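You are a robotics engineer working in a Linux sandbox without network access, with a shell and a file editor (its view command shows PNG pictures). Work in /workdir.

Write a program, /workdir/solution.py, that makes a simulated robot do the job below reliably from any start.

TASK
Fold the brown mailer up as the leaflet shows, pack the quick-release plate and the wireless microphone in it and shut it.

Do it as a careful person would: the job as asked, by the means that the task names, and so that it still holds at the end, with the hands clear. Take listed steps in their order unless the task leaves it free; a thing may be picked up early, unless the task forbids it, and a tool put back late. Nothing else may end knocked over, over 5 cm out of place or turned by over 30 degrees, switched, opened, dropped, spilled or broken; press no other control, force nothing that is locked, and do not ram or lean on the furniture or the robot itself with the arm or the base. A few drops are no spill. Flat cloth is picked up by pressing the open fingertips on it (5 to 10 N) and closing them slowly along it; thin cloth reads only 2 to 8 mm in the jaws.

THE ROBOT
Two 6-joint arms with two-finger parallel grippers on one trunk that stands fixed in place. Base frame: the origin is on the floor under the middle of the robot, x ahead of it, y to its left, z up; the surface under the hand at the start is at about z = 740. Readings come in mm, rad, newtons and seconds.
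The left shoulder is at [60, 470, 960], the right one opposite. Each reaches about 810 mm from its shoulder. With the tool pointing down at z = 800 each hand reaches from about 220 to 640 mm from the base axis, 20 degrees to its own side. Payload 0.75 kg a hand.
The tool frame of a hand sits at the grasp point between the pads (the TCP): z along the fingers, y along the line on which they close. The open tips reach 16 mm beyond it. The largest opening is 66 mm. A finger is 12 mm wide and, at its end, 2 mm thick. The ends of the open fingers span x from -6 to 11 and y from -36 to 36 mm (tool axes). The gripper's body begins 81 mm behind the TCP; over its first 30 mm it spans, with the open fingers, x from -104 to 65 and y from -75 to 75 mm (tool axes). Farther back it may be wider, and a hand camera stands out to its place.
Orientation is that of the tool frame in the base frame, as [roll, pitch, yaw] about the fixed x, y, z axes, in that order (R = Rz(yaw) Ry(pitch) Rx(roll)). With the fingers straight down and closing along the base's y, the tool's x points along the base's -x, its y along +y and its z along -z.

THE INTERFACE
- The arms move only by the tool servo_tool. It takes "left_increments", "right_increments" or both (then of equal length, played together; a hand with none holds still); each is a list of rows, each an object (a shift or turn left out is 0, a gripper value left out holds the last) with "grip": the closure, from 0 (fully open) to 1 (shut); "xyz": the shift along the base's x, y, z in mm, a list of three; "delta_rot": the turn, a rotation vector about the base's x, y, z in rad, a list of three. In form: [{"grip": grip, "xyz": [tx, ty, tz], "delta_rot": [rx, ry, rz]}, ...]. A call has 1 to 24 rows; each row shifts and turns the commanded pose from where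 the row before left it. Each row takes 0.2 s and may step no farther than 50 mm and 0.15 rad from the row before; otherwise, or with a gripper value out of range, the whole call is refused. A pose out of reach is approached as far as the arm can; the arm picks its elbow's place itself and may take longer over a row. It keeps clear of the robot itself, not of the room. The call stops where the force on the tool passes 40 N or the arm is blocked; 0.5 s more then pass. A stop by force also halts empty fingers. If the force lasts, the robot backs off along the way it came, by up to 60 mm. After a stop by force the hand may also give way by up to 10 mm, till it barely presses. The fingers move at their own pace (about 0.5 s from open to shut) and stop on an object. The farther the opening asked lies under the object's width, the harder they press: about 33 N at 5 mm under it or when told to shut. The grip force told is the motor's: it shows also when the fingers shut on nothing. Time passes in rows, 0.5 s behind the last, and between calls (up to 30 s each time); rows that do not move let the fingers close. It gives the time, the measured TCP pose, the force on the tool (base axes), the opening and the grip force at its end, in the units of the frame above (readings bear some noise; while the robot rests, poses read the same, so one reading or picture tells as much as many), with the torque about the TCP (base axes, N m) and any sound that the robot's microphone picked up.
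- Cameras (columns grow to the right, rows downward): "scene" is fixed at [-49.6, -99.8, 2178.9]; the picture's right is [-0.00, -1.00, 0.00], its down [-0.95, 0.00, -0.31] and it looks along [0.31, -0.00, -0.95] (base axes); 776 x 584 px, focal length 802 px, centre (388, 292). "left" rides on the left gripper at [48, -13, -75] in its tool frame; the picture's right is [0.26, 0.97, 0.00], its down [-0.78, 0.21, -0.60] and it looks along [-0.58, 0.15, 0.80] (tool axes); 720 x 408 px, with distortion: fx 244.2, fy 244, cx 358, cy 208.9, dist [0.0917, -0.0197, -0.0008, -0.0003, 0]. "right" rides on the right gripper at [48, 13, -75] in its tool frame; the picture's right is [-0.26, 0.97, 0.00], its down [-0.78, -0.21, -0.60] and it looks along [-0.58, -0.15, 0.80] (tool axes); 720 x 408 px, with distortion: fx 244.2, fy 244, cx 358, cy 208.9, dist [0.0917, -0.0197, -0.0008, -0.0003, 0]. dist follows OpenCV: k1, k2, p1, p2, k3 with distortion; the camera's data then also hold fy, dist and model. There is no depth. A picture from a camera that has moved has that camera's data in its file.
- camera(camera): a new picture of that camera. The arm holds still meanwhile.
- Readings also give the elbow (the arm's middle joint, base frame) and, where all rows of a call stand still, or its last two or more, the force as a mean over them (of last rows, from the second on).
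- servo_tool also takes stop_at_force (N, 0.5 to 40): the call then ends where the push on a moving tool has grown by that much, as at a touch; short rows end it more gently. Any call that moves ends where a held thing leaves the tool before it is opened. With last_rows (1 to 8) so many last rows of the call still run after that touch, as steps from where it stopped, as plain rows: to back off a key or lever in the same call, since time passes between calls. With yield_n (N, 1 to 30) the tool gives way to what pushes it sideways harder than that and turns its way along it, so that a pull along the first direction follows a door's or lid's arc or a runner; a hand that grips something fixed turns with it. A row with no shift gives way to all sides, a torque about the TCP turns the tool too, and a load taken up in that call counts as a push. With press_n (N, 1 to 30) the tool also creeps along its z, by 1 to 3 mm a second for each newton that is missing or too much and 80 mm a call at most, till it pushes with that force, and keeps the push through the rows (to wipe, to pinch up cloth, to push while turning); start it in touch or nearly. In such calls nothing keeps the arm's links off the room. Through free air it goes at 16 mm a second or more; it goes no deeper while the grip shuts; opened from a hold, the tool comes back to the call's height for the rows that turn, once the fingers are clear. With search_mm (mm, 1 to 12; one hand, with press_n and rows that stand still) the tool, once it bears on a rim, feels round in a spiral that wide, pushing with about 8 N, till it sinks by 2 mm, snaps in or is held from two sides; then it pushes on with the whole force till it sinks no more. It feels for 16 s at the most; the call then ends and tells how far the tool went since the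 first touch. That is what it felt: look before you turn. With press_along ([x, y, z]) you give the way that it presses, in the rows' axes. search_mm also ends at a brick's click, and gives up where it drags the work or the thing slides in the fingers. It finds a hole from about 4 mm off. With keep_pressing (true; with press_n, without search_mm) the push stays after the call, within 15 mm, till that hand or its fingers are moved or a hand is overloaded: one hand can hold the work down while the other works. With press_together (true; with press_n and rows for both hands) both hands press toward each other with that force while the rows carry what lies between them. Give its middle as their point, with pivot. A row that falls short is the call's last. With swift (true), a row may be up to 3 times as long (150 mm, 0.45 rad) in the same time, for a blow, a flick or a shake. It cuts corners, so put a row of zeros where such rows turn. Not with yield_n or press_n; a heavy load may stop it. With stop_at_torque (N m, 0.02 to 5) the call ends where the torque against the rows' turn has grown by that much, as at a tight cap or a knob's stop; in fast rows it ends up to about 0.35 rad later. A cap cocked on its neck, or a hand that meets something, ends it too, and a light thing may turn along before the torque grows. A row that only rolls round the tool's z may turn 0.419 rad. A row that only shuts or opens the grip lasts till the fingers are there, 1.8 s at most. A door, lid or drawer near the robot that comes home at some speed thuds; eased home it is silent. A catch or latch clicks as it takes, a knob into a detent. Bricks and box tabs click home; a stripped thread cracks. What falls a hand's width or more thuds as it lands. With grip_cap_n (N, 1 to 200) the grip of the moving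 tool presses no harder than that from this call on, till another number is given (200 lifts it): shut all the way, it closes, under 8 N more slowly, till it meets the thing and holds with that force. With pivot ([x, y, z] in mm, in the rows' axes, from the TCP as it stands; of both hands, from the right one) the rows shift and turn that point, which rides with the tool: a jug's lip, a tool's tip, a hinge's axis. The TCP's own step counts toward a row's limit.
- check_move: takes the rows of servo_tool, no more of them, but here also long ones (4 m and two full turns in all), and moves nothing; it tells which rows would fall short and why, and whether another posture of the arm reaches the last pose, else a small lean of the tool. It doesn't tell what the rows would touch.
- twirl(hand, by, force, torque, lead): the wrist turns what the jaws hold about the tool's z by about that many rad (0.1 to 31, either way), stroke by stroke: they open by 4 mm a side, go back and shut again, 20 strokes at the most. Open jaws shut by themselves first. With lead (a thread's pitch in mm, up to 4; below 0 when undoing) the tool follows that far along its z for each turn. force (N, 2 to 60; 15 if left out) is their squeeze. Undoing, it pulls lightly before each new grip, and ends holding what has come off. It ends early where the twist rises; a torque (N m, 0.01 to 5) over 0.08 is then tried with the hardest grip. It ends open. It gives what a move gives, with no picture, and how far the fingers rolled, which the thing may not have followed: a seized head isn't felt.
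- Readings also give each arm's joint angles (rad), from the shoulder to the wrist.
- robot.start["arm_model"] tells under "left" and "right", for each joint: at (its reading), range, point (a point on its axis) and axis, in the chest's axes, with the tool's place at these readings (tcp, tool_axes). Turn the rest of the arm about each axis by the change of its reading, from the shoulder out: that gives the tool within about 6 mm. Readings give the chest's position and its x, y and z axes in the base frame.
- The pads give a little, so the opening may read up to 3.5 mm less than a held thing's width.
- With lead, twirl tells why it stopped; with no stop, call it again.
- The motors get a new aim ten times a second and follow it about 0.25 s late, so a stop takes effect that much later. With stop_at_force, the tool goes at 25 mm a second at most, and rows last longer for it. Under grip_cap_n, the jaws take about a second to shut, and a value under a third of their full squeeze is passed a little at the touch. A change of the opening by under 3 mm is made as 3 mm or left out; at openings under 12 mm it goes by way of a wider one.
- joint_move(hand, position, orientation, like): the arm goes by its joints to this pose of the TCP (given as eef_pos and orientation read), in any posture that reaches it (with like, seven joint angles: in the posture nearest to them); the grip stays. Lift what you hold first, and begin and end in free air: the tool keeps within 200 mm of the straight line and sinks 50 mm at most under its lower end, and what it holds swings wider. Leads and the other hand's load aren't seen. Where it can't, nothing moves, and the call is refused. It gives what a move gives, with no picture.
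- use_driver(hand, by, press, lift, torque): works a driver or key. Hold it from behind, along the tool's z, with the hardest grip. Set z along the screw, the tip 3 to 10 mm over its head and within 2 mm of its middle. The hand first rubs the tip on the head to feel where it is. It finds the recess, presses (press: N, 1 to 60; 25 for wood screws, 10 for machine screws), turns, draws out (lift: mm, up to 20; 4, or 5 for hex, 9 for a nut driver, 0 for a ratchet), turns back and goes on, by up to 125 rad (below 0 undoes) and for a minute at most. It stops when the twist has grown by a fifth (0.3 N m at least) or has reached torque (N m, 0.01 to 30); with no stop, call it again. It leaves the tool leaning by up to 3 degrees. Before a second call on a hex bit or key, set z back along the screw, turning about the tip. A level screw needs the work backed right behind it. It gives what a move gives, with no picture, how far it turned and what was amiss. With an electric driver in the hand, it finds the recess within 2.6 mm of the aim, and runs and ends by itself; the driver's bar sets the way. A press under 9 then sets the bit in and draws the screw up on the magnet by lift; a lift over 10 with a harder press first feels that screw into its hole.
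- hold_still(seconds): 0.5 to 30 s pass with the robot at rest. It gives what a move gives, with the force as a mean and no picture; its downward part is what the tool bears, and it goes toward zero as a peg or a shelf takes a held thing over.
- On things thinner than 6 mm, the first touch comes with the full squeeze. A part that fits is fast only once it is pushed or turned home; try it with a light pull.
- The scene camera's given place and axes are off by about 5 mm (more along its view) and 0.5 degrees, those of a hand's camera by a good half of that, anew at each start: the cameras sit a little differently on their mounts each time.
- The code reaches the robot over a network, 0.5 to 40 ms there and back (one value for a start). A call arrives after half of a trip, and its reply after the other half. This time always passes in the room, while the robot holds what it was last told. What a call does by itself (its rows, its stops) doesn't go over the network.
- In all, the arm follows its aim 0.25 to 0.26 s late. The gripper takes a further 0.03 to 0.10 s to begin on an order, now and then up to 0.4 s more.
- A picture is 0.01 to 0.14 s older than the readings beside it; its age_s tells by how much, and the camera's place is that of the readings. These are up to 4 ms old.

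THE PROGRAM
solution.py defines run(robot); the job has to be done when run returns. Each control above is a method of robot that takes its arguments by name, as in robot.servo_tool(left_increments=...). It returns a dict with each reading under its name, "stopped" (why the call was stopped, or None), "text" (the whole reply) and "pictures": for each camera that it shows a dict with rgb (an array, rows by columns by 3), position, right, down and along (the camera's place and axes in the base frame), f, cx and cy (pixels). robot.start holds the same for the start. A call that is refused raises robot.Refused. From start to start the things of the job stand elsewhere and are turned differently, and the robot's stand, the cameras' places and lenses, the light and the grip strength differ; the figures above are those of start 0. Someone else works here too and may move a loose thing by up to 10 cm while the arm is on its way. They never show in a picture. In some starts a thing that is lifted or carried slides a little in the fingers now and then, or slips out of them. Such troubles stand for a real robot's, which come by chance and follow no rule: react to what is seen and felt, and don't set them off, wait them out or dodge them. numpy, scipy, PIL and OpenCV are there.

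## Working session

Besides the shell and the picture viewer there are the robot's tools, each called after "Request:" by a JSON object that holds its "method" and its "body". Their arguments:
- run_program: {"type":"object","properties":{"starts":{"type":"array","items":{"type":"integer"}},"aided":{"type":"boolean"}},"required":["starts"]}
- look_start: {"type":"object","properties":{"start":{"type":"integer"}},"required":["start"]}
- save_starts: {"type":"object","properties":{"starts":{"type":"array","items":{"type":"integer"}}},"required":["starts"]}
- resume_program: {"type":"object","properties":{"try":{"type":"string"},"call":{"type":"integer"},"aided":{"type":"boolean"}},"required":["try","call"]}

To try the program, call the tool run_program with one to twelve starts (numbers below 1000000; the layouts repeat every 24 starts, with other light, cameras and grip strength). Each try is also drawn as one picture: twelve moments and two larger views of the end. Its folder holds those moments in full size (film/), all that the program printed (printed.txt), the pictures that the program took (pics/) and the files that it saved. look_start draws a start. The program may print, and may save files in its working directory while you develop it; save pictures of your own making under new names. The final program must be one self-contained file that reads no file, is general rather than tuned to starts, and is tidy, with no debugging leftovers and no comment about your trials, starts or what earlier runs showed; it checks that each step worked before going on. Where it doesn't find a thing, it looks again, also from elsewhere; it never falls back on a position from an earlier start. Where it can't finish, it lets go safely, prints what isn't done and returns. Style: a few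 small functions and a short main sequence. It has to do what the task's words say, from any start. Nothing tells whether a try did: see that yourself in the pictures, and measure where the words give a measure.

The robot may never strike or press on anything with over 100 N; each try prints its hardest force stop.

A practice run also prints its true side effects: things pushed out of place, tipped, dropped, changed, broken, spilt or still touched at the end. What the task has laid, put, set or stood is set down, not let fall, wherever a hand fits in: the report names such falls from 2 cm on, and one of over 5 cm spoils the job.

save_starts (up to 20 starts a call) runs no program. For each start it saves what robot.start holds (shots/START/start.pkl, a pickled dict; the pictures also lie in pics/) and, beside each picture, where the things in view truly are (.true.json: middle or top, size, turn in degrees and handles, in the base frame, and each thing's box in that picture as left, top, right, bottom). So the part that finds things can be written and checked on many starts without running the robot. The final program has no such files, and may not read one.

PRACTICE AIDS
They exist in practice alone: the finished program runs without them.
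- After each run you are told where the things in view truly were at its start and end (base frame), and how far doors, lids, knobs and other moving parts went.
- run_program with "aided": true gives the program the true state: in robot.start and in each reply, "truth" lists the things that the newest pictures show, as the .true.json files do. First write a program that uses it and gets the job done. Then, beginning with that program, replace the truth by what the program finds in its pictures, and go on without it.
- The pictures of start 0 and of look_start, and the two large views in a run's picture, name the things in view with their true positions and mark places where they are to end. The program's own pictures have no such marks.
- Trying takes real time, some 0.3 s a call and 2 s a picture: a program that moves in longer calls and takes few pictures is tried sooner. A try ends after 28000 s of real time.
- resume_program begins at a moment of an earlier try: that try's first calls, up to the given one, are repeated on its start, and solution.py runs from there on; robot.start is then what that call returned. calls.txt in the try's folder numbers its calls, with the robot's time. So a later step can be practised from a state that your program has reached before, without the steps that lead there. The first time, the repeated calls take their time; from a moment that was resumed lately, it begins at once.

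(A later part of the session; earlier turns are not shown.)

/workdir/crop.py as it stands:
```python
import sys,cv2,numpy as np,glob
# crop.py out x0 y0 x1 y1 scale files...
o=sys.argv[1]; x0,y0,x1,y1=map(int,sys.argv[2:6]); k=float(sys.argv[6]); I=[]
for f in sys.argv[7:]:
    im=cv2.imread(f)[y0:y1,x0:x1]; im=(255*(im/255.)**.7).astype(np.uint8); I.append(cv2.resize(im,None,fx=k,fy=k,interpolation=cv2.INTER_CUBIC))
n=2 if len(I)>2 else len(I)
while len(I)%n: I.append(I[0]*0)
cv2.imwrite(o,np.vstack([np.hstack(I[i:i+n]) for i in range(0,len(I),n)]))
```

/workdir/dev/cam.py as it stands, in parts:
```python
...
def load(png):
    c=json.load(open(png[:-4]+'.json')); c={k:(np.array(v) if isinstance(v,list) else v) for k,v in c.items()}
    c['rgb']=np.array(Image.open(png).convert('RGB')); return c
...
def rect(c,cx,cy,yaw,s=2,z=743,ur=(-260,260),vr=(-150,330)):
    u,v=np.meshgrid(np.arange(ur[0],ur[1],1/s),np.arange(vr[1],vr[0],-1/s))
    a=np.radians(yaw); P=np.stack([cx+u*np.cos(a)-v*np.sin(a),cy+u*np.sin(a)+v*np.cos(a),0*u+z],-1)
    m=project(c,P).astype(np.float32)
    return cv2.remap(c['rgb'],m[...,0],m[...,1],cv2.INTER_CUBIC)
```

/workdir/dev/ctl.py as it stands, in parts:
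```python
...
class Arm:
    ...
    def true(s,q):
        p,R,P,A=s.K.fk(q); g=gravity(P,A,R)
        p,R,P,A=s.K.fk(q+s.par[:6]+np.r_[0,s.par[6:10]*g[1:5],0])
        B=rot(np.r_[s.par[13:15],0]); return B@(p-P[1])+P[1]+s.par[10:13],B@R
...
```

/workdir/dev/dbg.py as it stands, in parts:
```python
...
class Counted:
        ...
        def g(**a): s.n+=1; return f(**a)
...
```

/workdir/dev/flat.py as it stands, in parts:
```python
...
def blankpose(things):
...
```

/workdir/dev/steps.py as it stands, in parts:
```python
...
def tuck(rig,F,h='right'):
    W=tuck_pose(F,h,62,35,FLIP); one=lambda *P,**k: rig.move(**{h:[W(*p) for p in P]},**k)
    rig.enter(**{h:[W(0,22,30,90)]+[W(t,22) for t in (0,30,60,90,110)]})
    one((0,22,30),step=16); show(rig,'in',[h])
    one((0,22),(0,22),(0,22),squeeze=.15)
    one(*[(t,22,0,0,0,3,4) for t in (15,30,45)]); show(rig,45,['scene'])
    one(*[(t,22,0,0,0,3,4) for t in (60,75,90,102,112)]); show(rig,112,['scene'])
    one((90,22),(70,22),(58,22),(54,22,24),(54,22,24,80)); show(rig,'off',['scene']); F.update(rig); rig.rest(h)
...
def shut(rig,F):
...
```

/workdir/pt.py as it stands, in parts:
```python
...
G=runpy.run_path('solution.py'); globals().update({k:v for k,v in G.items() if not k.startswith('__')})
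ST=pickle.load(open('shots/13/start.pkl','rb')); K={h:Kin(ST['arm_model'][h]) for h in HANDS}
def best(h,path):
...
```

```bash
cd /workdir
cp dev/steps.py dev/steps_v1.py; cat dev/cam.py dev/fit.py dev/flat.py t2.py mkpar.py; echo ----; tail -n +40 runs/004_start13/solution.py | head -60; head -c 900 runs/004_start13/printed.txt
```

```text
import numpy as np, cv2, json
from PIL import Image
def load(png):
    c=json.load(open(png[:-4]+'.json')); c={k:(np.array(v) if isinstance(v,list) else v) for k,v in c.items()}
    c['rgb']=np.array(Image.open(png).convert('RGB')); return c
def project(c,P):
    d=P-c['position']; z=d@c['along']; x=d@c['right']/z; y=d@c['down']/z
    if 'dist' in c:
        k1,k2,p1,p2,k3=c['dist']; r=x*x+y*y; g=1+k1*r+k2*r*r+k3*r**3
        x,y=x*g+2*p1*x*y+p2*(r+2*x*x),y*g+p1*(r+2*y*y)+2*p2*x*y
    return np.stack([c['cx']+c['f']*x,c['cy']+c.get('fy',c['f'])*y],-1)
def rect(c,cx,cy,yaw,s=2,z=743,ur=(-260,260),vr=(-150,330)):
    u,v=np.meshgrid(np.arange(ur[0],ur[1],1/s),np.arange(vr[1],vr[0],-1/s))
    a=np.radians(yaw); P=np.stack([cx+u*np.cos(a)-v*np.sin(a),cy+u*np.sin(a)+v*np.cos(a),0*u+z],-1)
    m=project(c,P).astype(np.float32)
    return cv2.remap(c['rgb'],m[...,0],m[...,1],cv2.INTER_CUBIC)
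import numpy as np, cv2
from scipy.ndimage import map_coordinates, gaussian_filter1d
from cam import project
from base import rot
def cardness(rgb):
    L=np.log(cv2.GaussianBlur(rgb.astype(np.float32),(0,0),.7)+12)
    return (L[...,0]+.5*L[...,1]-1.5*L[...,2])/1.2+.25*L[...,1]
def fmask(h):
    m=np.zeros((408,720),np.uint8)
    for p in ([(0,105),(295,125),(300,170),(190,385),(150,408),(0,408)],[(425,165),(460,160),(600,245),(720,262),(720,408),(465,408)]):
        cv2.fillPoly(m,[np.array(p,np.int32)],1)
    m[:4]=1
    return m if h=='left' else np.roll(m[:,::-1],3,1)
def moved(c,x,piv):
    R=rot(x[3:]); d=dict(c); d['position']=R@(c['position']-piv)+piv+x[:3]
    for k in('right','down','along'): d[k]=R@c[k]
    return d
def profiles(c,A,mask,P,N,rng):
    d=P-c['position']; ok=d@c['along']>.45*np.linalg.norm(d,axis=1)
    T=np.cross(N,[0,0,1.]); p=project(c,P); t=project(c,P+T)-p; n=np.c_[-t[:,1],t[:,0]]; n/=np.linalg.norm(n,axis=1)[:,None]
    n*=np.sign(((project(c,P+N)-p)*n).sum(1))[:,None]
    H,W=A.shape; ok&=(p[:,0]>0)&(p[:,0]<W)&(p[:,1]>0)&(p[:,1]<H)
    i=np.where(ok)[0]; s=np.arange(-rng-4,rng+4.1,.5)
    q=p[i,None]+n[i,None]*s[:,None]
    v=map_coordinates(A,[q[...,1],q[...,0]],order=1,mode='nearest')
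    bad=map_coordinates(mask,[q[...,1],q[...,0]],order=0,cval=1)>0
    g=-gaussian_filter1d(v,2.,axis=1,order=1)*8
    g=np.clip(g,0,None); g[cv2.dilate(bad.astype(np.uint8),np.ones((1,7),np.uint8))>0]=0
    return i,p[i],n[i],s,g
def fitpose(c,h,P,N,piv,prior=(8,.06),x0=None):
    A=cardness(c['rgb']); mask=fmask(h) if h!='scene' else np.zeros(A.shape,np.uint8)
    x=np.zeros(6) if x0 is None else x0.copy(); sp=np.r_[[prior[0]]*3,[prior[1]]*3]
    def jac(cc,Pi,p,n): return np.stack([((project(moved(cc,np.eye(6)[k]*sp[k]*.01,piv),Pi)-p)*n).sum(1)*100 for k in range(6)],1)
    i,p,n,s,g=profiles(moved(c,x,piv),A,mask,P,N,45); J=jac(moved(c,x,piv),P[i],p,n)
    G=np.minimum(cv2.dilate(g,np.ones((1,9),np.uint8)),.35); rs=np.random.default_rng(0); best=np.zeros(6); 
    pop=rs.normal(size=(3000,6))*.6
    for it in range(7):
        k=np.clip(((pop@J.T-s[0])*2).round().astype(int),0,len(s)-1)
        sc=G[np.arange(len(i)),k].sum(1)-.15*(pop**2).sum(1); top=pop[np.argsort(-sc)[:60]]
        pop=np.r_[top,top[rs.integers(0,60,1500)]+.5*(top[rs.integers(0,60,1500)]-top[rs.integers(0,60,1500)])+rs.normal(size=(1500,6))*.02]
    x=x+top[0]*sp
    for sig in (6,4,3,2,1.5,1.2,1,1):
        cc=moved(c,x,piv); i,p,n,s,g=profiles(cc,A,mask,P,N,3*sig); J=jac(cc,P[i],p,n)
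        pk=(g>=np.roll(g,1,1))&(g>np.roll(g,-1,1))
        k=np.argmax(pk*np.minimum(g,.4)*np.exp(-s**2/(2*(1.5*sig)**2)),1); a=np.arange(len(k)); k=np.clip(k,1,len(s)-2)
        y0,y1,y2=g[a,k-1],g[a,k],g[a,k+1]; r=s[k]+.25*np.clip((y0-y2)/(y0-2*y1+y2-1e-9),-1,1)
        w=np.clip((y1-.05)/.15,0,1)/(1+(r/sig)**2)**2
        Hs=J.T@(J*w[:,None])+np.eye(6); x=x+np.linalg.solve(Hs,J.T@(w*r)-x/sp)*sp
    return x,dict(n=(w>.3).sum(),tot=len(i),rms=np.sqrt((w*r*r).sum()/w.sum()),cov=np.linalg.inv(Hs)*np.outer(sp,sp),i=i,w=w,r=r,obs=p+n*r[:,None],nrm=n)
import numpy as np, cv2
HALF=[(0,301.7),(61,301.7),(69,300),(75.5,295.5),(79.8,289),(81.3,281),(81.3,244.5),(87.3,244.5),(87.5,237.3),(140.2,219),(140.2,176),(130,161.5),(120.5,150),(108.5,137),(98,130),(88,127),(88,124.5),(95,124),(128,120),(151.5,106),(151.5,68),(148.5,65.3),(148.5,63.5),(161,63.5),(161,59),(228,55),(228,45),(231,43),(231,23),(228,21),(228,0)]
H2=[(u,-v) for u,v in HALF[17:-1]][::-1]+[(10,-124.3),(8.7,-119.3),(5,-115.6),(0,-114.3)]
R_=np.array(HALF+H2,float)
OUT=np.r_[R_,(R_*[-1,1])[::-1][1:-1]]   # clockwise seen from above
def samples(poly,step=6,minlen=8):
    P=[];N=[]
    for a,b in zip(poly,np.roll(poly,-1,0)):
        L=np.linalg.norm(b-a)
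        if L<minlen: continue
        d=(b-a)/L; n=max(1,int((L-4)/step))
        for t in (np.arange(n)+.5)/n: P.append(a+d*(2+t*(L-4))); N.append([-d[1],d[0]])
    return np.array(P),np.array(N)
def blankpose(things):
    ref={'':(0,0),'back wall':(0,93.1),'front wall':(0,-92.9),'lid':(0,184.4),'tuck flap':(0,272.2)}
    for s,n in((-1,'left'),(1,'right')):
        for k,(u,v) in {'back ear':(122.4,91.8),'front ear':(122.4,-91.8),'inner wall':(199.2,0),'outer wall':(130,0),'wall top':(164.8,0),'lid wing':(110.7,185.4)}.items(): ref[n+' '+k]=(s*u,v)
    A=[];B=[]
    for t in things:
        k=t['name'].replace('brown mailer','').strip()
        if k in ref and 'mailer' in t['name']: A.append(complex(*ref[k]));B.append(complex(*t['centre'][:2]))
    A=np.array(A);B=np.array(B); r=np.sum((B-B.mean())*np.conj(A-A.mean())); r/=abs(r); c=B.mean()-r*A.mean()
    return c.real,c.imag,np.angle(r)
import sys; sys.path.insert(0,'dev')
from base import *
np.set_printoptions(suppress=True,linewidth=200)
def grav(K,q):
    p,R,P,A=K.fk(q)
    ms=[(.8,(P[1]+P[2])/2,1),(.35,(P[2]+P[3])/2,2),(.4,(P[3]+P[4])/2,3),(.1,(P[4]+P[5])/2,4),(.85,P[4]+R[:,2]*110-R[:,0]*15,5)]
    t=np.zeros(6)
    for m,c,j in ms:
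        for i in range(j+1): t[i]+=A[i]@np.cross(c-P[i],[0,0,-9.81*m])/1000
    return t
def cols(K,L,h,which):
    q=joints(L['r'],h); p,R,P,A=K.fk(q); J=np.r_[np.cross(A,p-P).T,A.T]; t=grav(K,q); C=[];S=[]
    if 'off' in which: C+=list(J.T); S+=[.04]*6
    if 'cam' in which:
        for k in range(3): C.append(np.r_[R[:,k],0,0,0]); S.append(3)
        cp=R@[48,-13*SIDE[h],-75]
        for k in range(3): C.append(np.r_[np.cross(R[:,k],-cp),R[:,k]]); S.append(.005)
    if 'grav' in which:
        for k in (1,2,3,4): C.append(J[:,k]*t[k]); S.append(.02)
    if 'dir' in which:
        for k in range(6): C.append(J[:,k]*np.sign(q[k]-L['q0'][k])); S.append(.01)
    if 'gsign' in which:
        for k in (3,5): C.append(J[:,k]*np.tanh(t[k]/.03)); S.append(.01)
    if 'base' in which:
        for k in range(3): C.append(np.r_[np.eye(3)[k],0,0,0]); S.append(5)
        for k in range(2): C.append(np.r_[np.cross(np.eye(3)[k],p-P[1]),np.eye(3)[k]]); S.append(.01)
    if 'gain' in which:
        for k in range(6): C.append(J[:,k]*(q[k]-[.9,.5,1.5,0,.9,0][k])); S.append(.02)
    return np.array(C).T,np.array(S)
for run in sys.argv[1:]:
  D=pickle.load(open(run+'/fit.pkl','rb'))
  for h in HANDS:
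    K=Kin(D['start']['arm_model'][h]); Ls=[L for L in D['log'] if L['h']==h]
    print(run,h,'fk-vs-read',np.abs([K.fk(joints(L['r'],h))[0]-pose(L['r'],h)[0] for L in Ls]).max())
    for which in (['off','cam'],['off','cam','grav'],['off','cam','grav','dir'],['off','cam','grav','dir','gsign'],['off','cam','grav','base'],['off','cam','grav','dir','gsign','base'],['off','cam','grav','dir','gsign','base','gain']):
        A=[];b=[];Cs=[]
        for L in Ls:
            C,S=cols(K,L,h,which); W=np.linalg.cholesky(np.linalg.inv(L['I']['cov']+np.diag([.2**2]*3+[.001**2]*3))).T
            A.append(W@C*S); b.append(W@L['e']); Cs.append(C*S)
        w=np.ones(len(A))
        for it in range(8):
            AA=np.vstack([a*k for a,k in zip(A,w)]); bb=np.concatenate([a*k for a,k in zip(b,w)])
            x=np.linalg.solve(AA.T@AA+np.eye(len(S)),AA.T@bb); chi=np.array([np.sqrt(np.mean((a@x-c)**2)) for a,c in zip(A,b)]); w=1/np.sqrt(1+(chi/2)**2)
        res=np.array([c@x-L['e'] for c,L in zip(Cs,Ls)])
        print(' ',which[2:],'chi',np.median(chi).round(2),np.median(np.abs(res[:,:3]),0).round(1),np.degrees(np.median(np.abs(res[:,3:]),0)).round(2))
        if len(which) in(6,): print('    ',np.where(S<1,np.degrees(x*S),x*S).round(2))
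import sys; sys.path.insert(0,'dev')
src=open('t2.py').read().split('for run in')[0]; exec(src)
from flat import blankpose
D=pickle.load(open(sys.argv[1]+'/fit.pkl','rb')); out={}
for h in HANDS:
    K=Kin(D['start']['arm_model'][h]); A=[];b=[]
    for L in D['log']:
        if L['h']!=h: continue
        C,S=cols(K,L,h,['off','cam','grav','base']); W=np.linalg.cholesky(np.linalg.inv(L['I']['cov']+np.diag([.2**2]*3+[.001**2]*3))).T
        A.append(W@C*S); b.append(W@L['e'])
    w=np.ones(len(A))
    for it in range(8):
        AA=np.vstack([a*k for a,k in zip(A,w)]); bb=np.concatenate([a*k for a,k in zip(b,w)])
        x=np.linalg.solve(AA.T@AA+np.eye(len(S)),AA.T@bb); chi=np.array([np.sqrt(np.mean((a@x-c)**2)) for a,c in zip(A,b)]); w=1/np.sqrt(1+(chi/2)**2)
    x=x*S; out[h]=np.r_[x[:6],x[12:]].round(5).tolist(); print('# cam',h,x[6:9].round(1))
print('PAR=',out); print('BLANK=',[round(float(v),4) for v in blankpose(D['scene']['truth']+D['start']['truth'])])
----
        p0,R0=cmd[h]; d=np.array(p)-p0; w=rotvec(R@R0.T)
        n=min(24,max(int(np.linalg.norm(d)/35)+1,int(np.linalg.norm(w)/.13)+1))
        st[0]=r=robot.servo_tool(**{h+'_increments':[dict(xyz=(d/n).tolist(),delta_rot=(w/n).tolist(),grip=0)]*n})
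        cmd[h]=(np.array(p,float),R)
        if r['stopped']: print(r['stopped']); cmd[h]=pose(r,h)
    T={t['name']:t for t in robot.start['truth']}; c=np.array(T['brown mailer']['centre'],float)
    rng=np.random.default_rng(int(c[0]))
    dn=tool([0,0,-1],[0,1,0])
    for h in HANDS: go(h,[330,SIDE[h]*400,1000],dn)
    for h in HANDS:
        k=0
        while k<26:
            p=c+[rng.uniform(-50,170),SIDE[h]*rng.uniform(-60,220),rng.uniform(50,130)]
            rad=unit(np.r_[(p-[60,470*SIDE[h],0])[:2],0]); az=rng.uniform(-.9,.9); tilt=np.radians(rng.uniform(0,50))
            dirn=rot([0,0,az])@rad; z=dirn*np.sin(tilt)+[0,0,-np.cos(tilt)]
            R=tool(z,np.cross([0,0,1],dirn))@rot([0,0,rng.uniform(-1.6,1.6)])
            if np.linalg.norm(rotvec(R@cmd[h][1].T))>1.7: continue
            q,e=K[h].ik(p,R,joints(st[0],h))
            if e>.1 or q[2]<.5 or q[4]<.25 or abs(q[5])>2.3: continue
            look=R@[-.58,0,.8]; cam=p+R@[48,0,-75]
            if look[2]>-.55: continue
            hit=cam+look*(743-cam[2])/look[2]
            if np.linalg.norm((hit-c-[70,0,0])[:2])>170: continue
            q0=joints(st[0],h)
            go(h,p,R); k+=1
            pic=robot.camera(camera=h)['pictures'][h]
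            log.append(dict(h=h,cmd=cmd[h],qc=q,q0=q0,r={a:b for a,b in st[0].items() if a!='pictures'},pic=pic))
        go(h,[330,SIDE[h]*400,1000],dn)
    pic=robot.camera(camera='scene')
    pickle.dump(dict(log=log,start=robot.start,scene=pic),open('cal.pkl','wb'))
```

```bash
cd /workdir && python3 - <<'E'
import cv2,numpy as np
ims=[]
for i in range(24):
    im=cv2.imread(f'shots/{i}/pics/000_scene.png'); im=cv2.resize(im,(388,292),interpolation=cv2.INTER_AREA); cv2.putText(im,str(i),(4,20),0,.7,(0,0,255),2); ims.append(im)
cv2.imwrite('v/a.png',np.vstack([np.hstack(ims[i:i+4]) for i in range(0,24,4)]))
E
```

```text
(no output)
```

View /workdir/v/a.png

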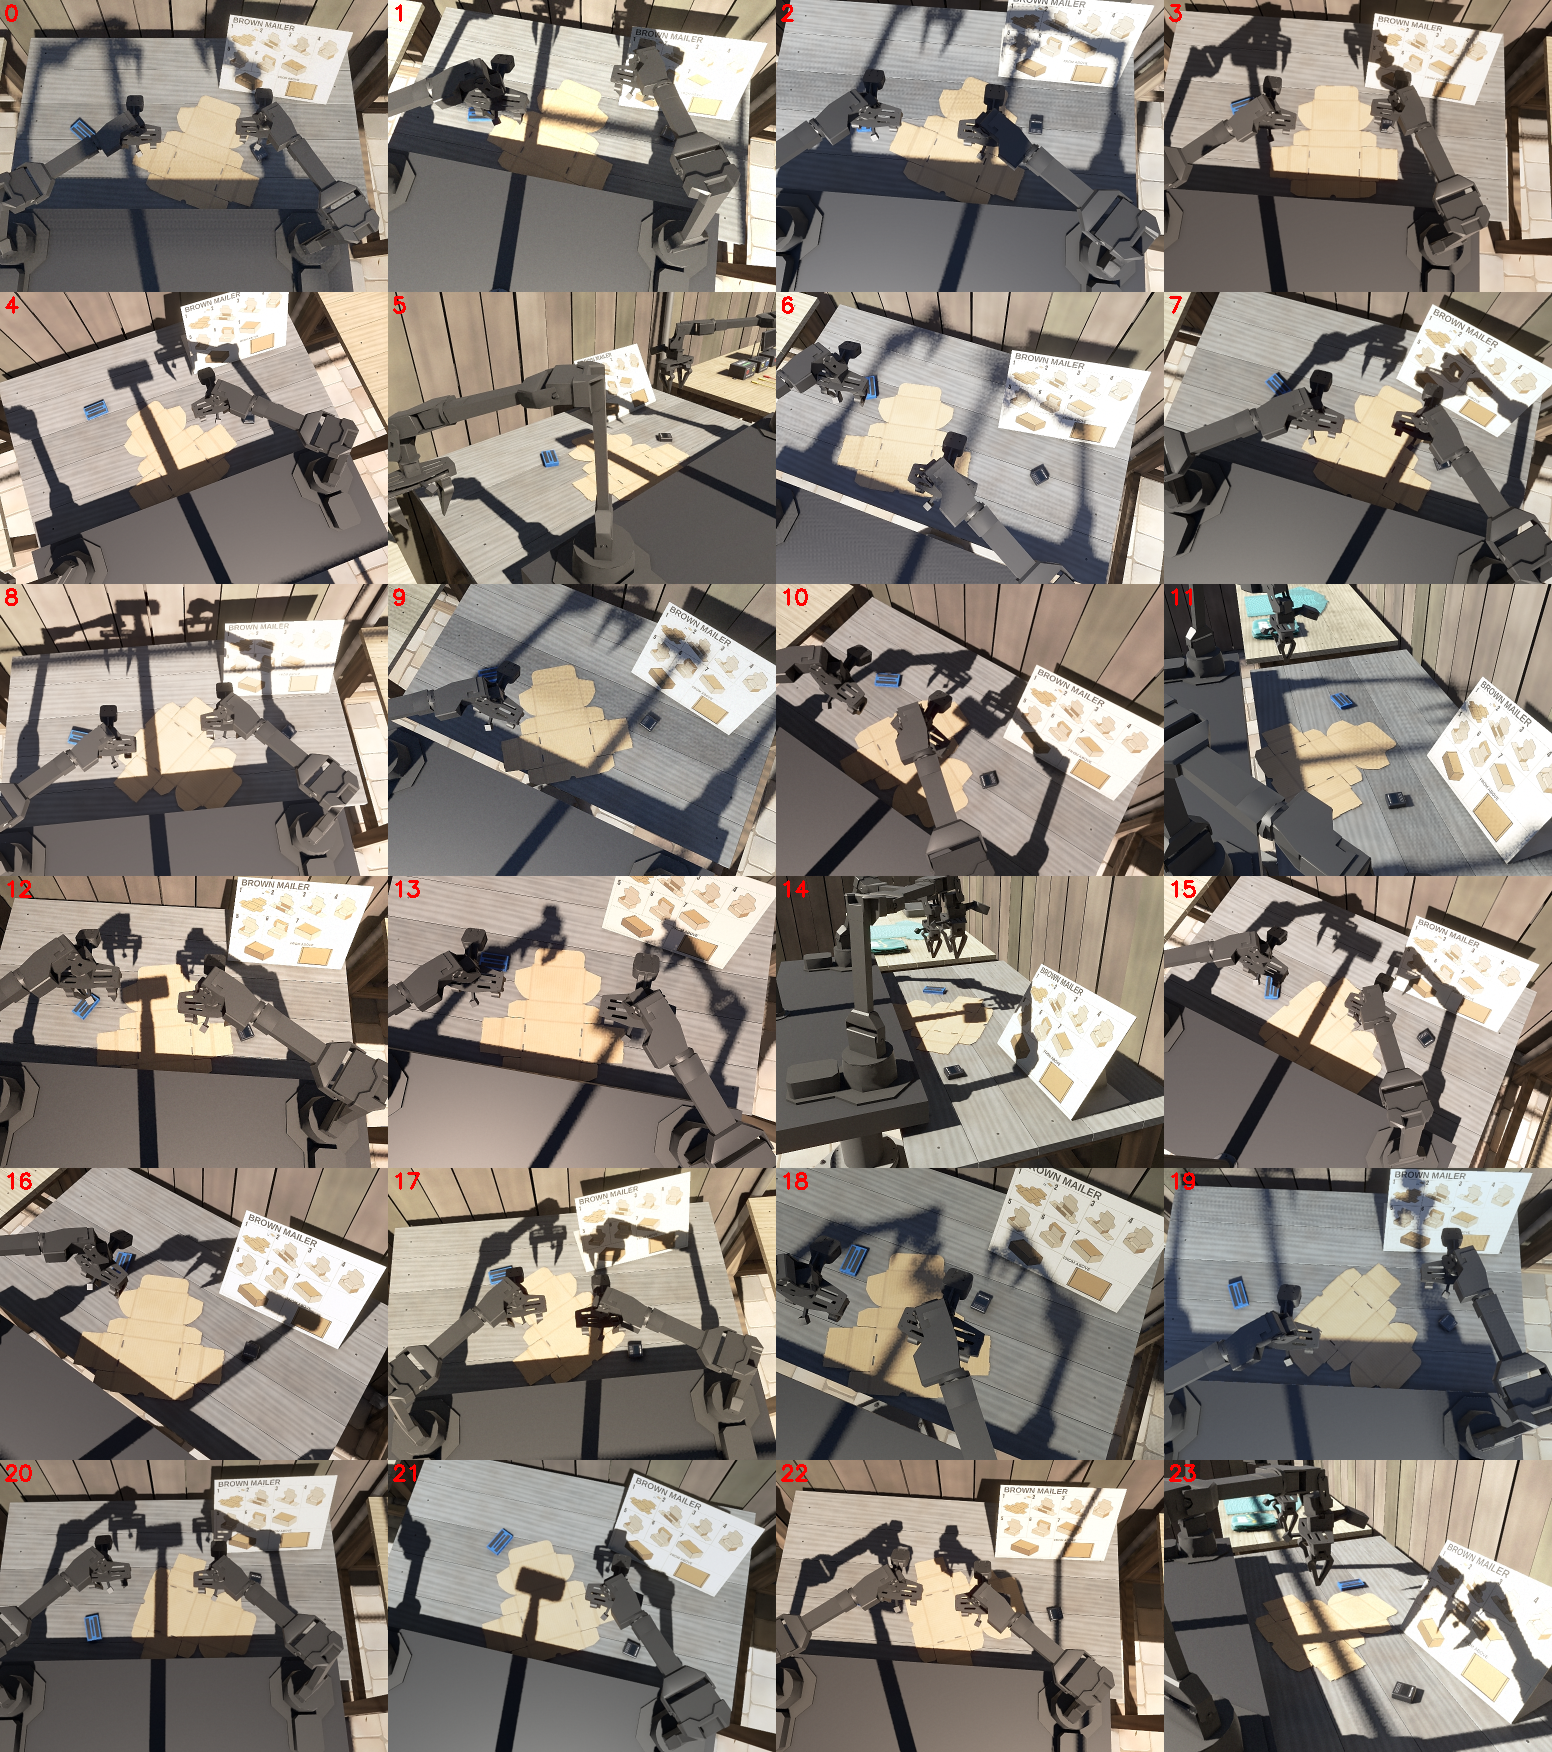

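```bash
cd /workdir && python3 t2.py runs/004_start13 runs/004_start5 | cut -c1-210; python3 - <<'E'
import json,numpy as np
for i in range(24):
    T={t['name']:t for t in json.load(open(f'shots/{i}/pics/000_scene.true.json'))['things']}
    f=lambda n: (np.round(T[n]['centre'][:2]).astype(int).tolist(),int(T[n]['yaw'])) if n in T else None
    print(i,f('brown mailer'),f('quick-release plate'),f('wireless microphone'),f('leaflet'))
print(T['leaflet'])
E
python3 crop.py v/a.png 0 0 720 408 1 $(ls runs/060_start13/pics/*left.png runs/060_start13/pics/*right.png runs/057_start13/pics/*left.png runs/004_start5/pics/0[12]0*.png| head -6)
```

```text
runs/004_start13 left fk-vs-read 0.789092087915833
  [] chi 3.04 [0.8 2.  0.8] [0.3  0.33 0.2 ]
  ['grav'] chi 2.76 [0.8 1.6 0.8] [0.33 0.23 0.21]
  ['grav', 'dir'] chi 2.8 [0.8 1.4 0.9] [0.31 0.23 0.18]
  ['grav', 'dir', 'gsign'] chi 2.9 [0.8 1.5 1. ] [0.29 0.26 0.24]
  ['grav', 'base'] chi 1.95 [0.6 1.  0.8] [0.2  0.23 0.22]
  ['grav', 'dir', 'gsign', 'base'] chi 1.87 [0.7 0.9 0.8] [0.17 0.22 0.17]
     [-1.09  0.21 -0.89  2.79 -1.48 -0.17  0.57 -3.68 -4.63 -0.16 -0.17  0.03 -0.01  0.21 -0.34 -0.03 -0.02 -0.04 -0.07 -0.1  -0.02 -0.08  0.09  0.01 -7.53 -2.45  0.96  0.27 -0.18]
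  ['grav', 'dir', 'gsign', 'base', 'gain'] chi 1.59 [0.5 1.1 0.9] [0.16 0.19 0.17]
runs/004_start13 right fk-vs-read 0.8573943028017084
  [] chi 2.51 [1.2 1.5 1. ] [0.26 0.16 0.22]
  ['grav'] chi 2.47 [1.1 1.6 1. ] [0.24 0.21 0.18]
  ['grav', 'dir'] chi 1.95 [0.6 1.6 0.9] [0.22 0.2  0.24]
  ['grav', 'dir', 'gsign'] chi 1.92 [0.7 1.6 0.9] [0.23 0.19 0.24]
  ['grav', 'base'] chi 1.93 [1.  1.6 1. ] [0.23 0.13 0.17]
  ['grav', 'dir', 'gsign', 'base'] chi 1.65 [0.7 1.2 0.9] [0.23 0.14 0.21]
     [-0.28  1.09 -0.98  1.01 -1.77 -1.41 -2.27 -2.24  0.46 -0.41 -0.16 -0.01 -0.06  0.13  0.67  0.01 -0.05 -0.06 -0.12 -0.07 -0.   -0.09 -0.04  0.05 -7.85 -0.11  1.79  0.11 -0.19]
  ['grav', 'dir', 'gsign', 'base', 'gain'] chi 1.54 [0.6 1.1 0.9] [0.26 0.13 0.19]
runs/004_start5 left fk-vs-read 0.9654322896740268
  [] chi 2.07 [1.4 1.  0.9] [0.26 0.13 0.29]
  ['grav'] chi 2.1 [1.3 1.  0.8] [0.24 0.16 0.34]
  ['grav', 'dir'] chi 1.93 [1.4 1.1 0.8] [0.27 0.13 0.35]
  ['grav', 'dir', 'gsign'] chi 1.95 [1.5 1.1 0.8] [0.26 0.11 0.34]
  ['grav', 'base'] chi 1.55 [0.9 1.1 0.9] [0.24 0.11 0.29]
  ['grav', 'dir', 'gsign', 'base'] chi 1.42 [0.8 1.  0.7] [0.24 0.1  0.39]
     [ 0.56 -0.77 -0.18 -2.49 -0.71  0.62 -1.22  3.18 -0.25 -0.3   0.28 -0.03  0.03  0.1   0.51  0.18  0.01 -0.06 -0.06  0.   -0.   -0.1   0.   -0.13 -5.32 -6.46 -1.8   0.24  0.08]
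  ['grav', 'dir', 'gsign', 'base', 'gain'] chi 1.44 [0.9 1.  0.7] [0.22 0.14 0.41]
runs/004_start5 right fk-vs-read 0.9895449250381603
  [] chi 1.99 [0.8 0.8 0.8] [0.2  0.13 0.19]
  ['grav'] chi 1.95 [0.7 0.8 0.7] [0.22 0.1  0.18]
  ['grav', 'dir'] chi 1.85 [0.6 0.7 0.8] [0.22 0.12 0.19]
  ['grav', 'dir', 'gsign'] chi 1.86 [0.6 0.6 0.8] [0.22 0.11 0.19]
  ['grav', 'base'] chi 1.83 [0.6 0.8 0.9] [0.22 0.13 0.16]
  ['grav', 'dir', 'gsign', 'base'] chi 1.84 [0.5 0.6 0.9] [0.19 0.14 0.21]
     [-0.54  0.52 -1.01  1.93  0.39  0.42 -0.48  1.45 -0.68 -0.26  0.41 -0.01 -0.03  0.2  -0.15  0.35 -0.05 -0.04 -0.04 -0.03 -0.02 -0.07  0.08  0.11 -0.63  0.28  1.85  0.23 -0.15]
  ['grav', 'dir', 'gsign', 'base', 'gain'] chi 1.51 [0.5 0.5 0.6] [0.19 0.1  0.22]
0 ([332, -108], -110) ([480, 315], 138) ([400, -347], 119) None
1 ([294, -19], -104) ([388, 267], -168) ([448, -438], 165) ([635, -442], -87)
2 ([321, -17], -107) ([441, 317], -82) ([457, -281], 89) None
3 ([323, -104], -87) ([510, 250], -156) ([474, -288], -93) None
4 ([281, -4], -73) ([632, 256], 3) ([381, -326], -113) None
5 ([357, 32], -96) ([603, 224], 65) ([421, -226], 139) None
6 ([397, 168], -79) ([612, 410], 121) ([491, -298], 47) None
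7 ([300, -24], -102) ([489, 365], -31) ([382, -278], 32) None
8 ([442, -37], 134) ([502, 281], 161) ([451, -497], -141) None
9 ([364, -14], -54) ([484, 354], -145) ([557, -250], -14) None
10 ([388, 63], 155) ([549, 282], -150) ([430, -253], -131) None
11 ([341, -64], -73) ([533, 253], -167) ([552, -287], -95) None
12 ([286, 16], -82) ([406, 306], 59) ([340, -258], 23) None
13 ([287, -17], -85) ([507, 217], 1) ([451, -298], 132) None
14 ([396, -49], 56) ([394, 257], 61) ([299, -385], -87) None
15 ([337, 22], 162) ([407, 220], -65) ([481, -379], -29) None
16 ([349, 15], -63) ([568, 307], -68) ([546, -235], -74) None
17 ([365, -16], -59) ([634, 241], -171) ([284, -228], -3) None
18 ([362, -87], -71) ([555, 177], -87) ([568, -228], 86) None
19 ([411, -49], 138) ([476, 329], 112) ([407, -409], 137) ([764, -386], -89)
20 ([373, -49], 161) ([310, 246], -78) ([484, -358], 75) None
21 ([321, -18], -61) ([570, 232], 66) ([286, -317], -12) ([678, -387], -104)
22 ([367, -24], -161) ([423, 269], -108) ([400, -438], -165) None
23 ([345, -53], -77) ([568, 167], 88) ([495, -396], 46) NoneTraceback (most recent call last):
  File "<stdin>", line 6, in <module>
KeyError: 'leaflet'
ls: cannot access 'runs/004_start5/pics/0[12]0*.png': No such file or directory
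```

View /workdir/v/a.png

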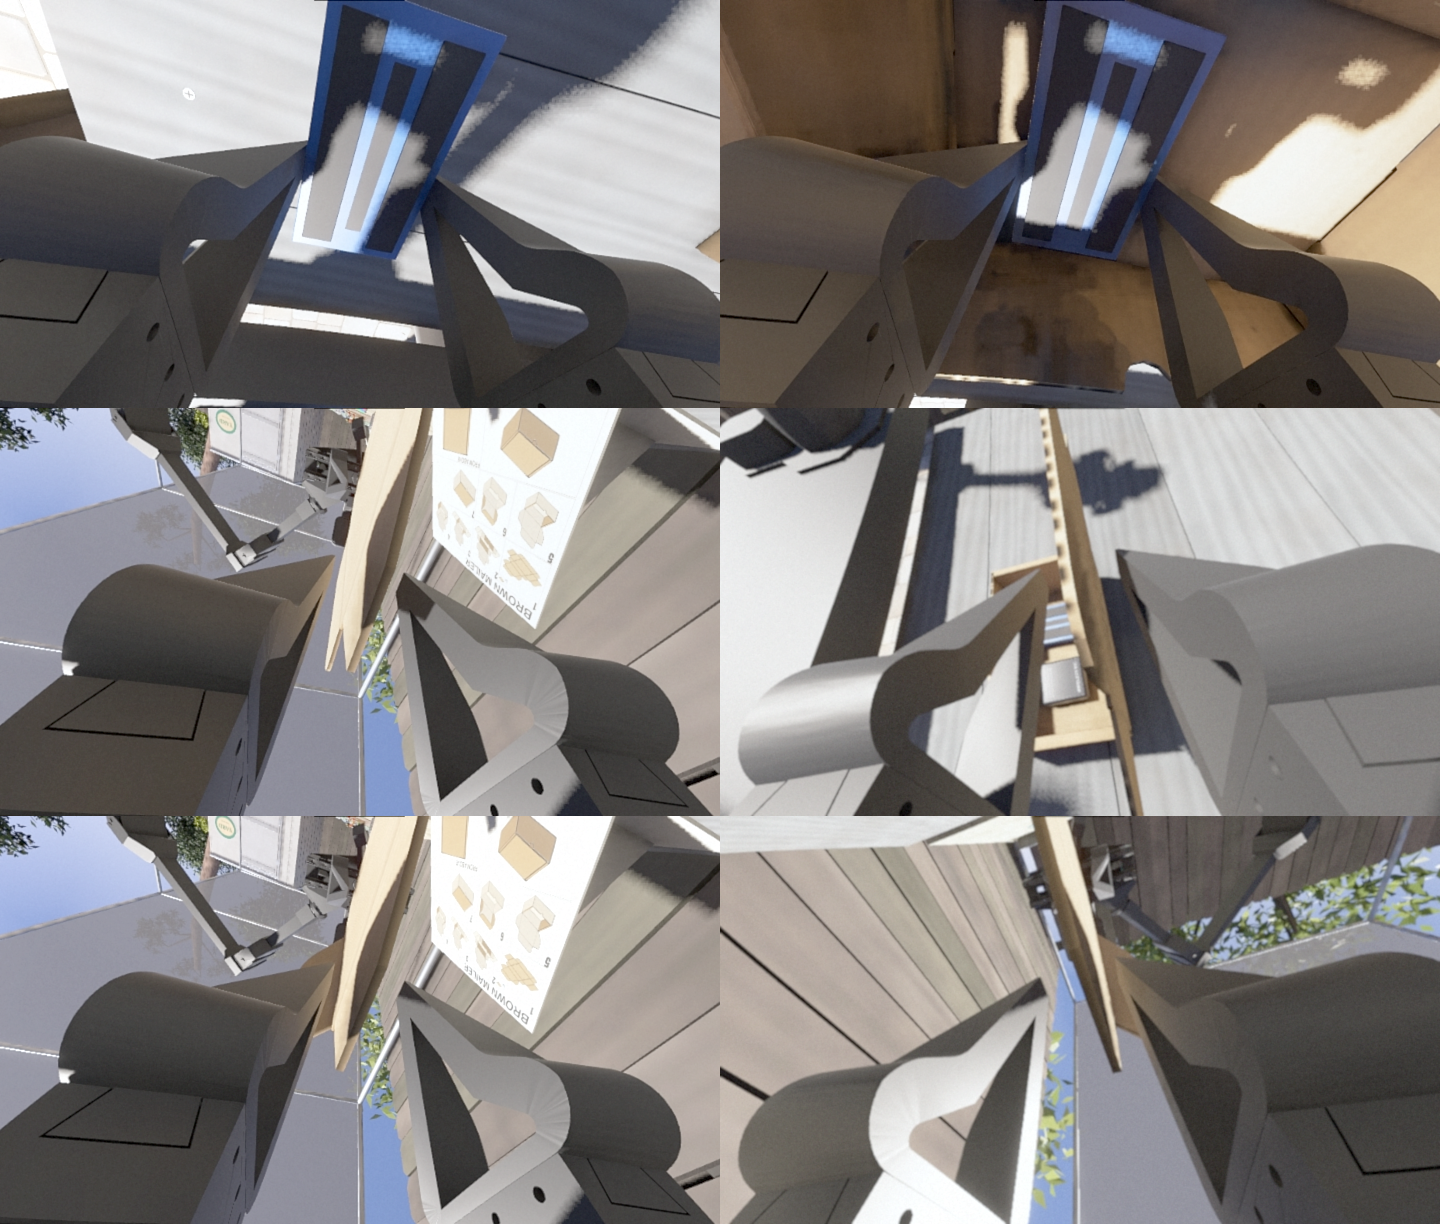

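```bash
cd /workdir && cat > /tmp/b.py <<'E'
import sys,json,pickle; sys.path.insert(0,'dev')
import numpy as np,cv2
from cam import *; from flat import *; from fit import *
np.set_printoptions(suppress=True,linewidth=200,precision=2)
tiles=[]
for i in range(24):
    c=load(f'shots/{i}/pics/000_scene.png'); T=json.load(open(f'shots/{i}/pics/000_scene.true.json'))['things']
    x,y,a=blankpose(T); im=rect(c,x,y,np.degrees(a),s=.5).astype(np.float32)
    m=np.zeros(im.shape[:2],np.uint8); cv2.fillPoly(m,[np.round(np.c_[OUT[:,0]+260,330-OUT[:,1]]/2).astype(np.int32)],1)
    inn=cv2.erode(m,np.ones((15,15)))>0; out=(cv2.dilate(m,np.ones((15,15)))==0)
    L=np.log(im+12); g=L[...,1]; ch=(L[...,0]+.5*L[...,1]-1.5*L[...,2])/1.2
    t=np.full((200,250,3),255,np.uint8)
    for k,col in((out,(255,0,0)),(inn,(0,0,255))):
        px=np.clip((g[k]-3)*90,0,249).astype(int); py=np.clip(150-ch[k]*170,0,199).astype(int); t[py[::3],px[::3]]=col
    cv2.line(t,(0,150),(250,150),(0,0,0)); cv2.putText(t,str(i),(4,20),0,.6,(0,0,0)); tiles.append(t)
    if i<3: print([t['centre'][2] for t in T if t['name']=='brown mailer'])
cv2.imwrite('v/a.png',np.vstack([np.hstack(tiles[i:i+6]) for i in range(0,24,6)]))
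S=pickle.load(open('shots/13/start.pkl','rb')); print(S.keys()); print({k:v for k,v in S['pictures']['left'].items() if k!='rgb'}); print(S['arm_model']['left'])
E
python3 /tmp/b.py
```

```text
[741.0]
[741.0]
[741.0]
dict_keys(['stopped', 'text', 'time', 'left_eef_pos', 'left_orientation', 'left_ft_force', 'left_wrist_torque', 'left_width', 'left_finger_force', 'left_joint angles', 'left_elbow', 'right_eef_pos', 'right_orientation', 'right_ft_force', 'right_wrist_torque', 'right_width', 'right_finger_force', 'right_joint angles', 'right_elbow', 'chest position', 'chest axes', 'pictures', 'arm_model'])
{'position': array([ 337.4,  150.7, 1043.3]), 'right': array([-0.25,  0.97,  0.01]), 'down': array([0.78, 0.2 , 0.59]), 'along': array([ 0.57,  0.16, -0.81]), 'f': 244.2, 'cx': 358.0, 'cy': 208.9, 'fy': 244.0, 'dist': array([ 0.09, -0.02, -0.  , -0.  ,  0.  ]), 'model': 'radial', 'age_s': 0.092}
{'at': [0.75573, 0.33353, 0.0, 1.42646, 0.00122, 1.39539, 0.75433], 'range': [[-3.05433, 3.05433], [-1.81514, 1.22173], [0.0, 0.0], [0.03491, 3.10669], [-3.05433, 3.05433], [-1.8326, 2.19911], [-3.05433, 3.05433]], 'point': [[60.0, 470.0, -48.0], [60.0, 470.0, 0.0], [60.0, 470.0, 0.0], [172.4, 364.0, 264.0], [315.4, 229.3, 226.3], [386.9, 162.0, 207.5], [385.7, 162.9, 102.8]], 'axis': [[0.0, 0.0, -1.0], [0.6858, 0.7278, 0.0], [0.0, 0.0, 0.0], [0.6858, 0.7278, 0.0], [-0.7148, 0.6736, 0.1882], [0.6856, 0.728, -0.0013], [0.0111, -0.0087, 0.9999]], 'slides': [False, False, False, False, False, False, False], 'tcp': [384.7, 163.7, 7.8], 'tool_axes': [[-0.9999, 0.0004, 0.0103], [0.0005, 1.0, 0.0087], [-0.0103, 0.0087, -0.9999]]}
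```

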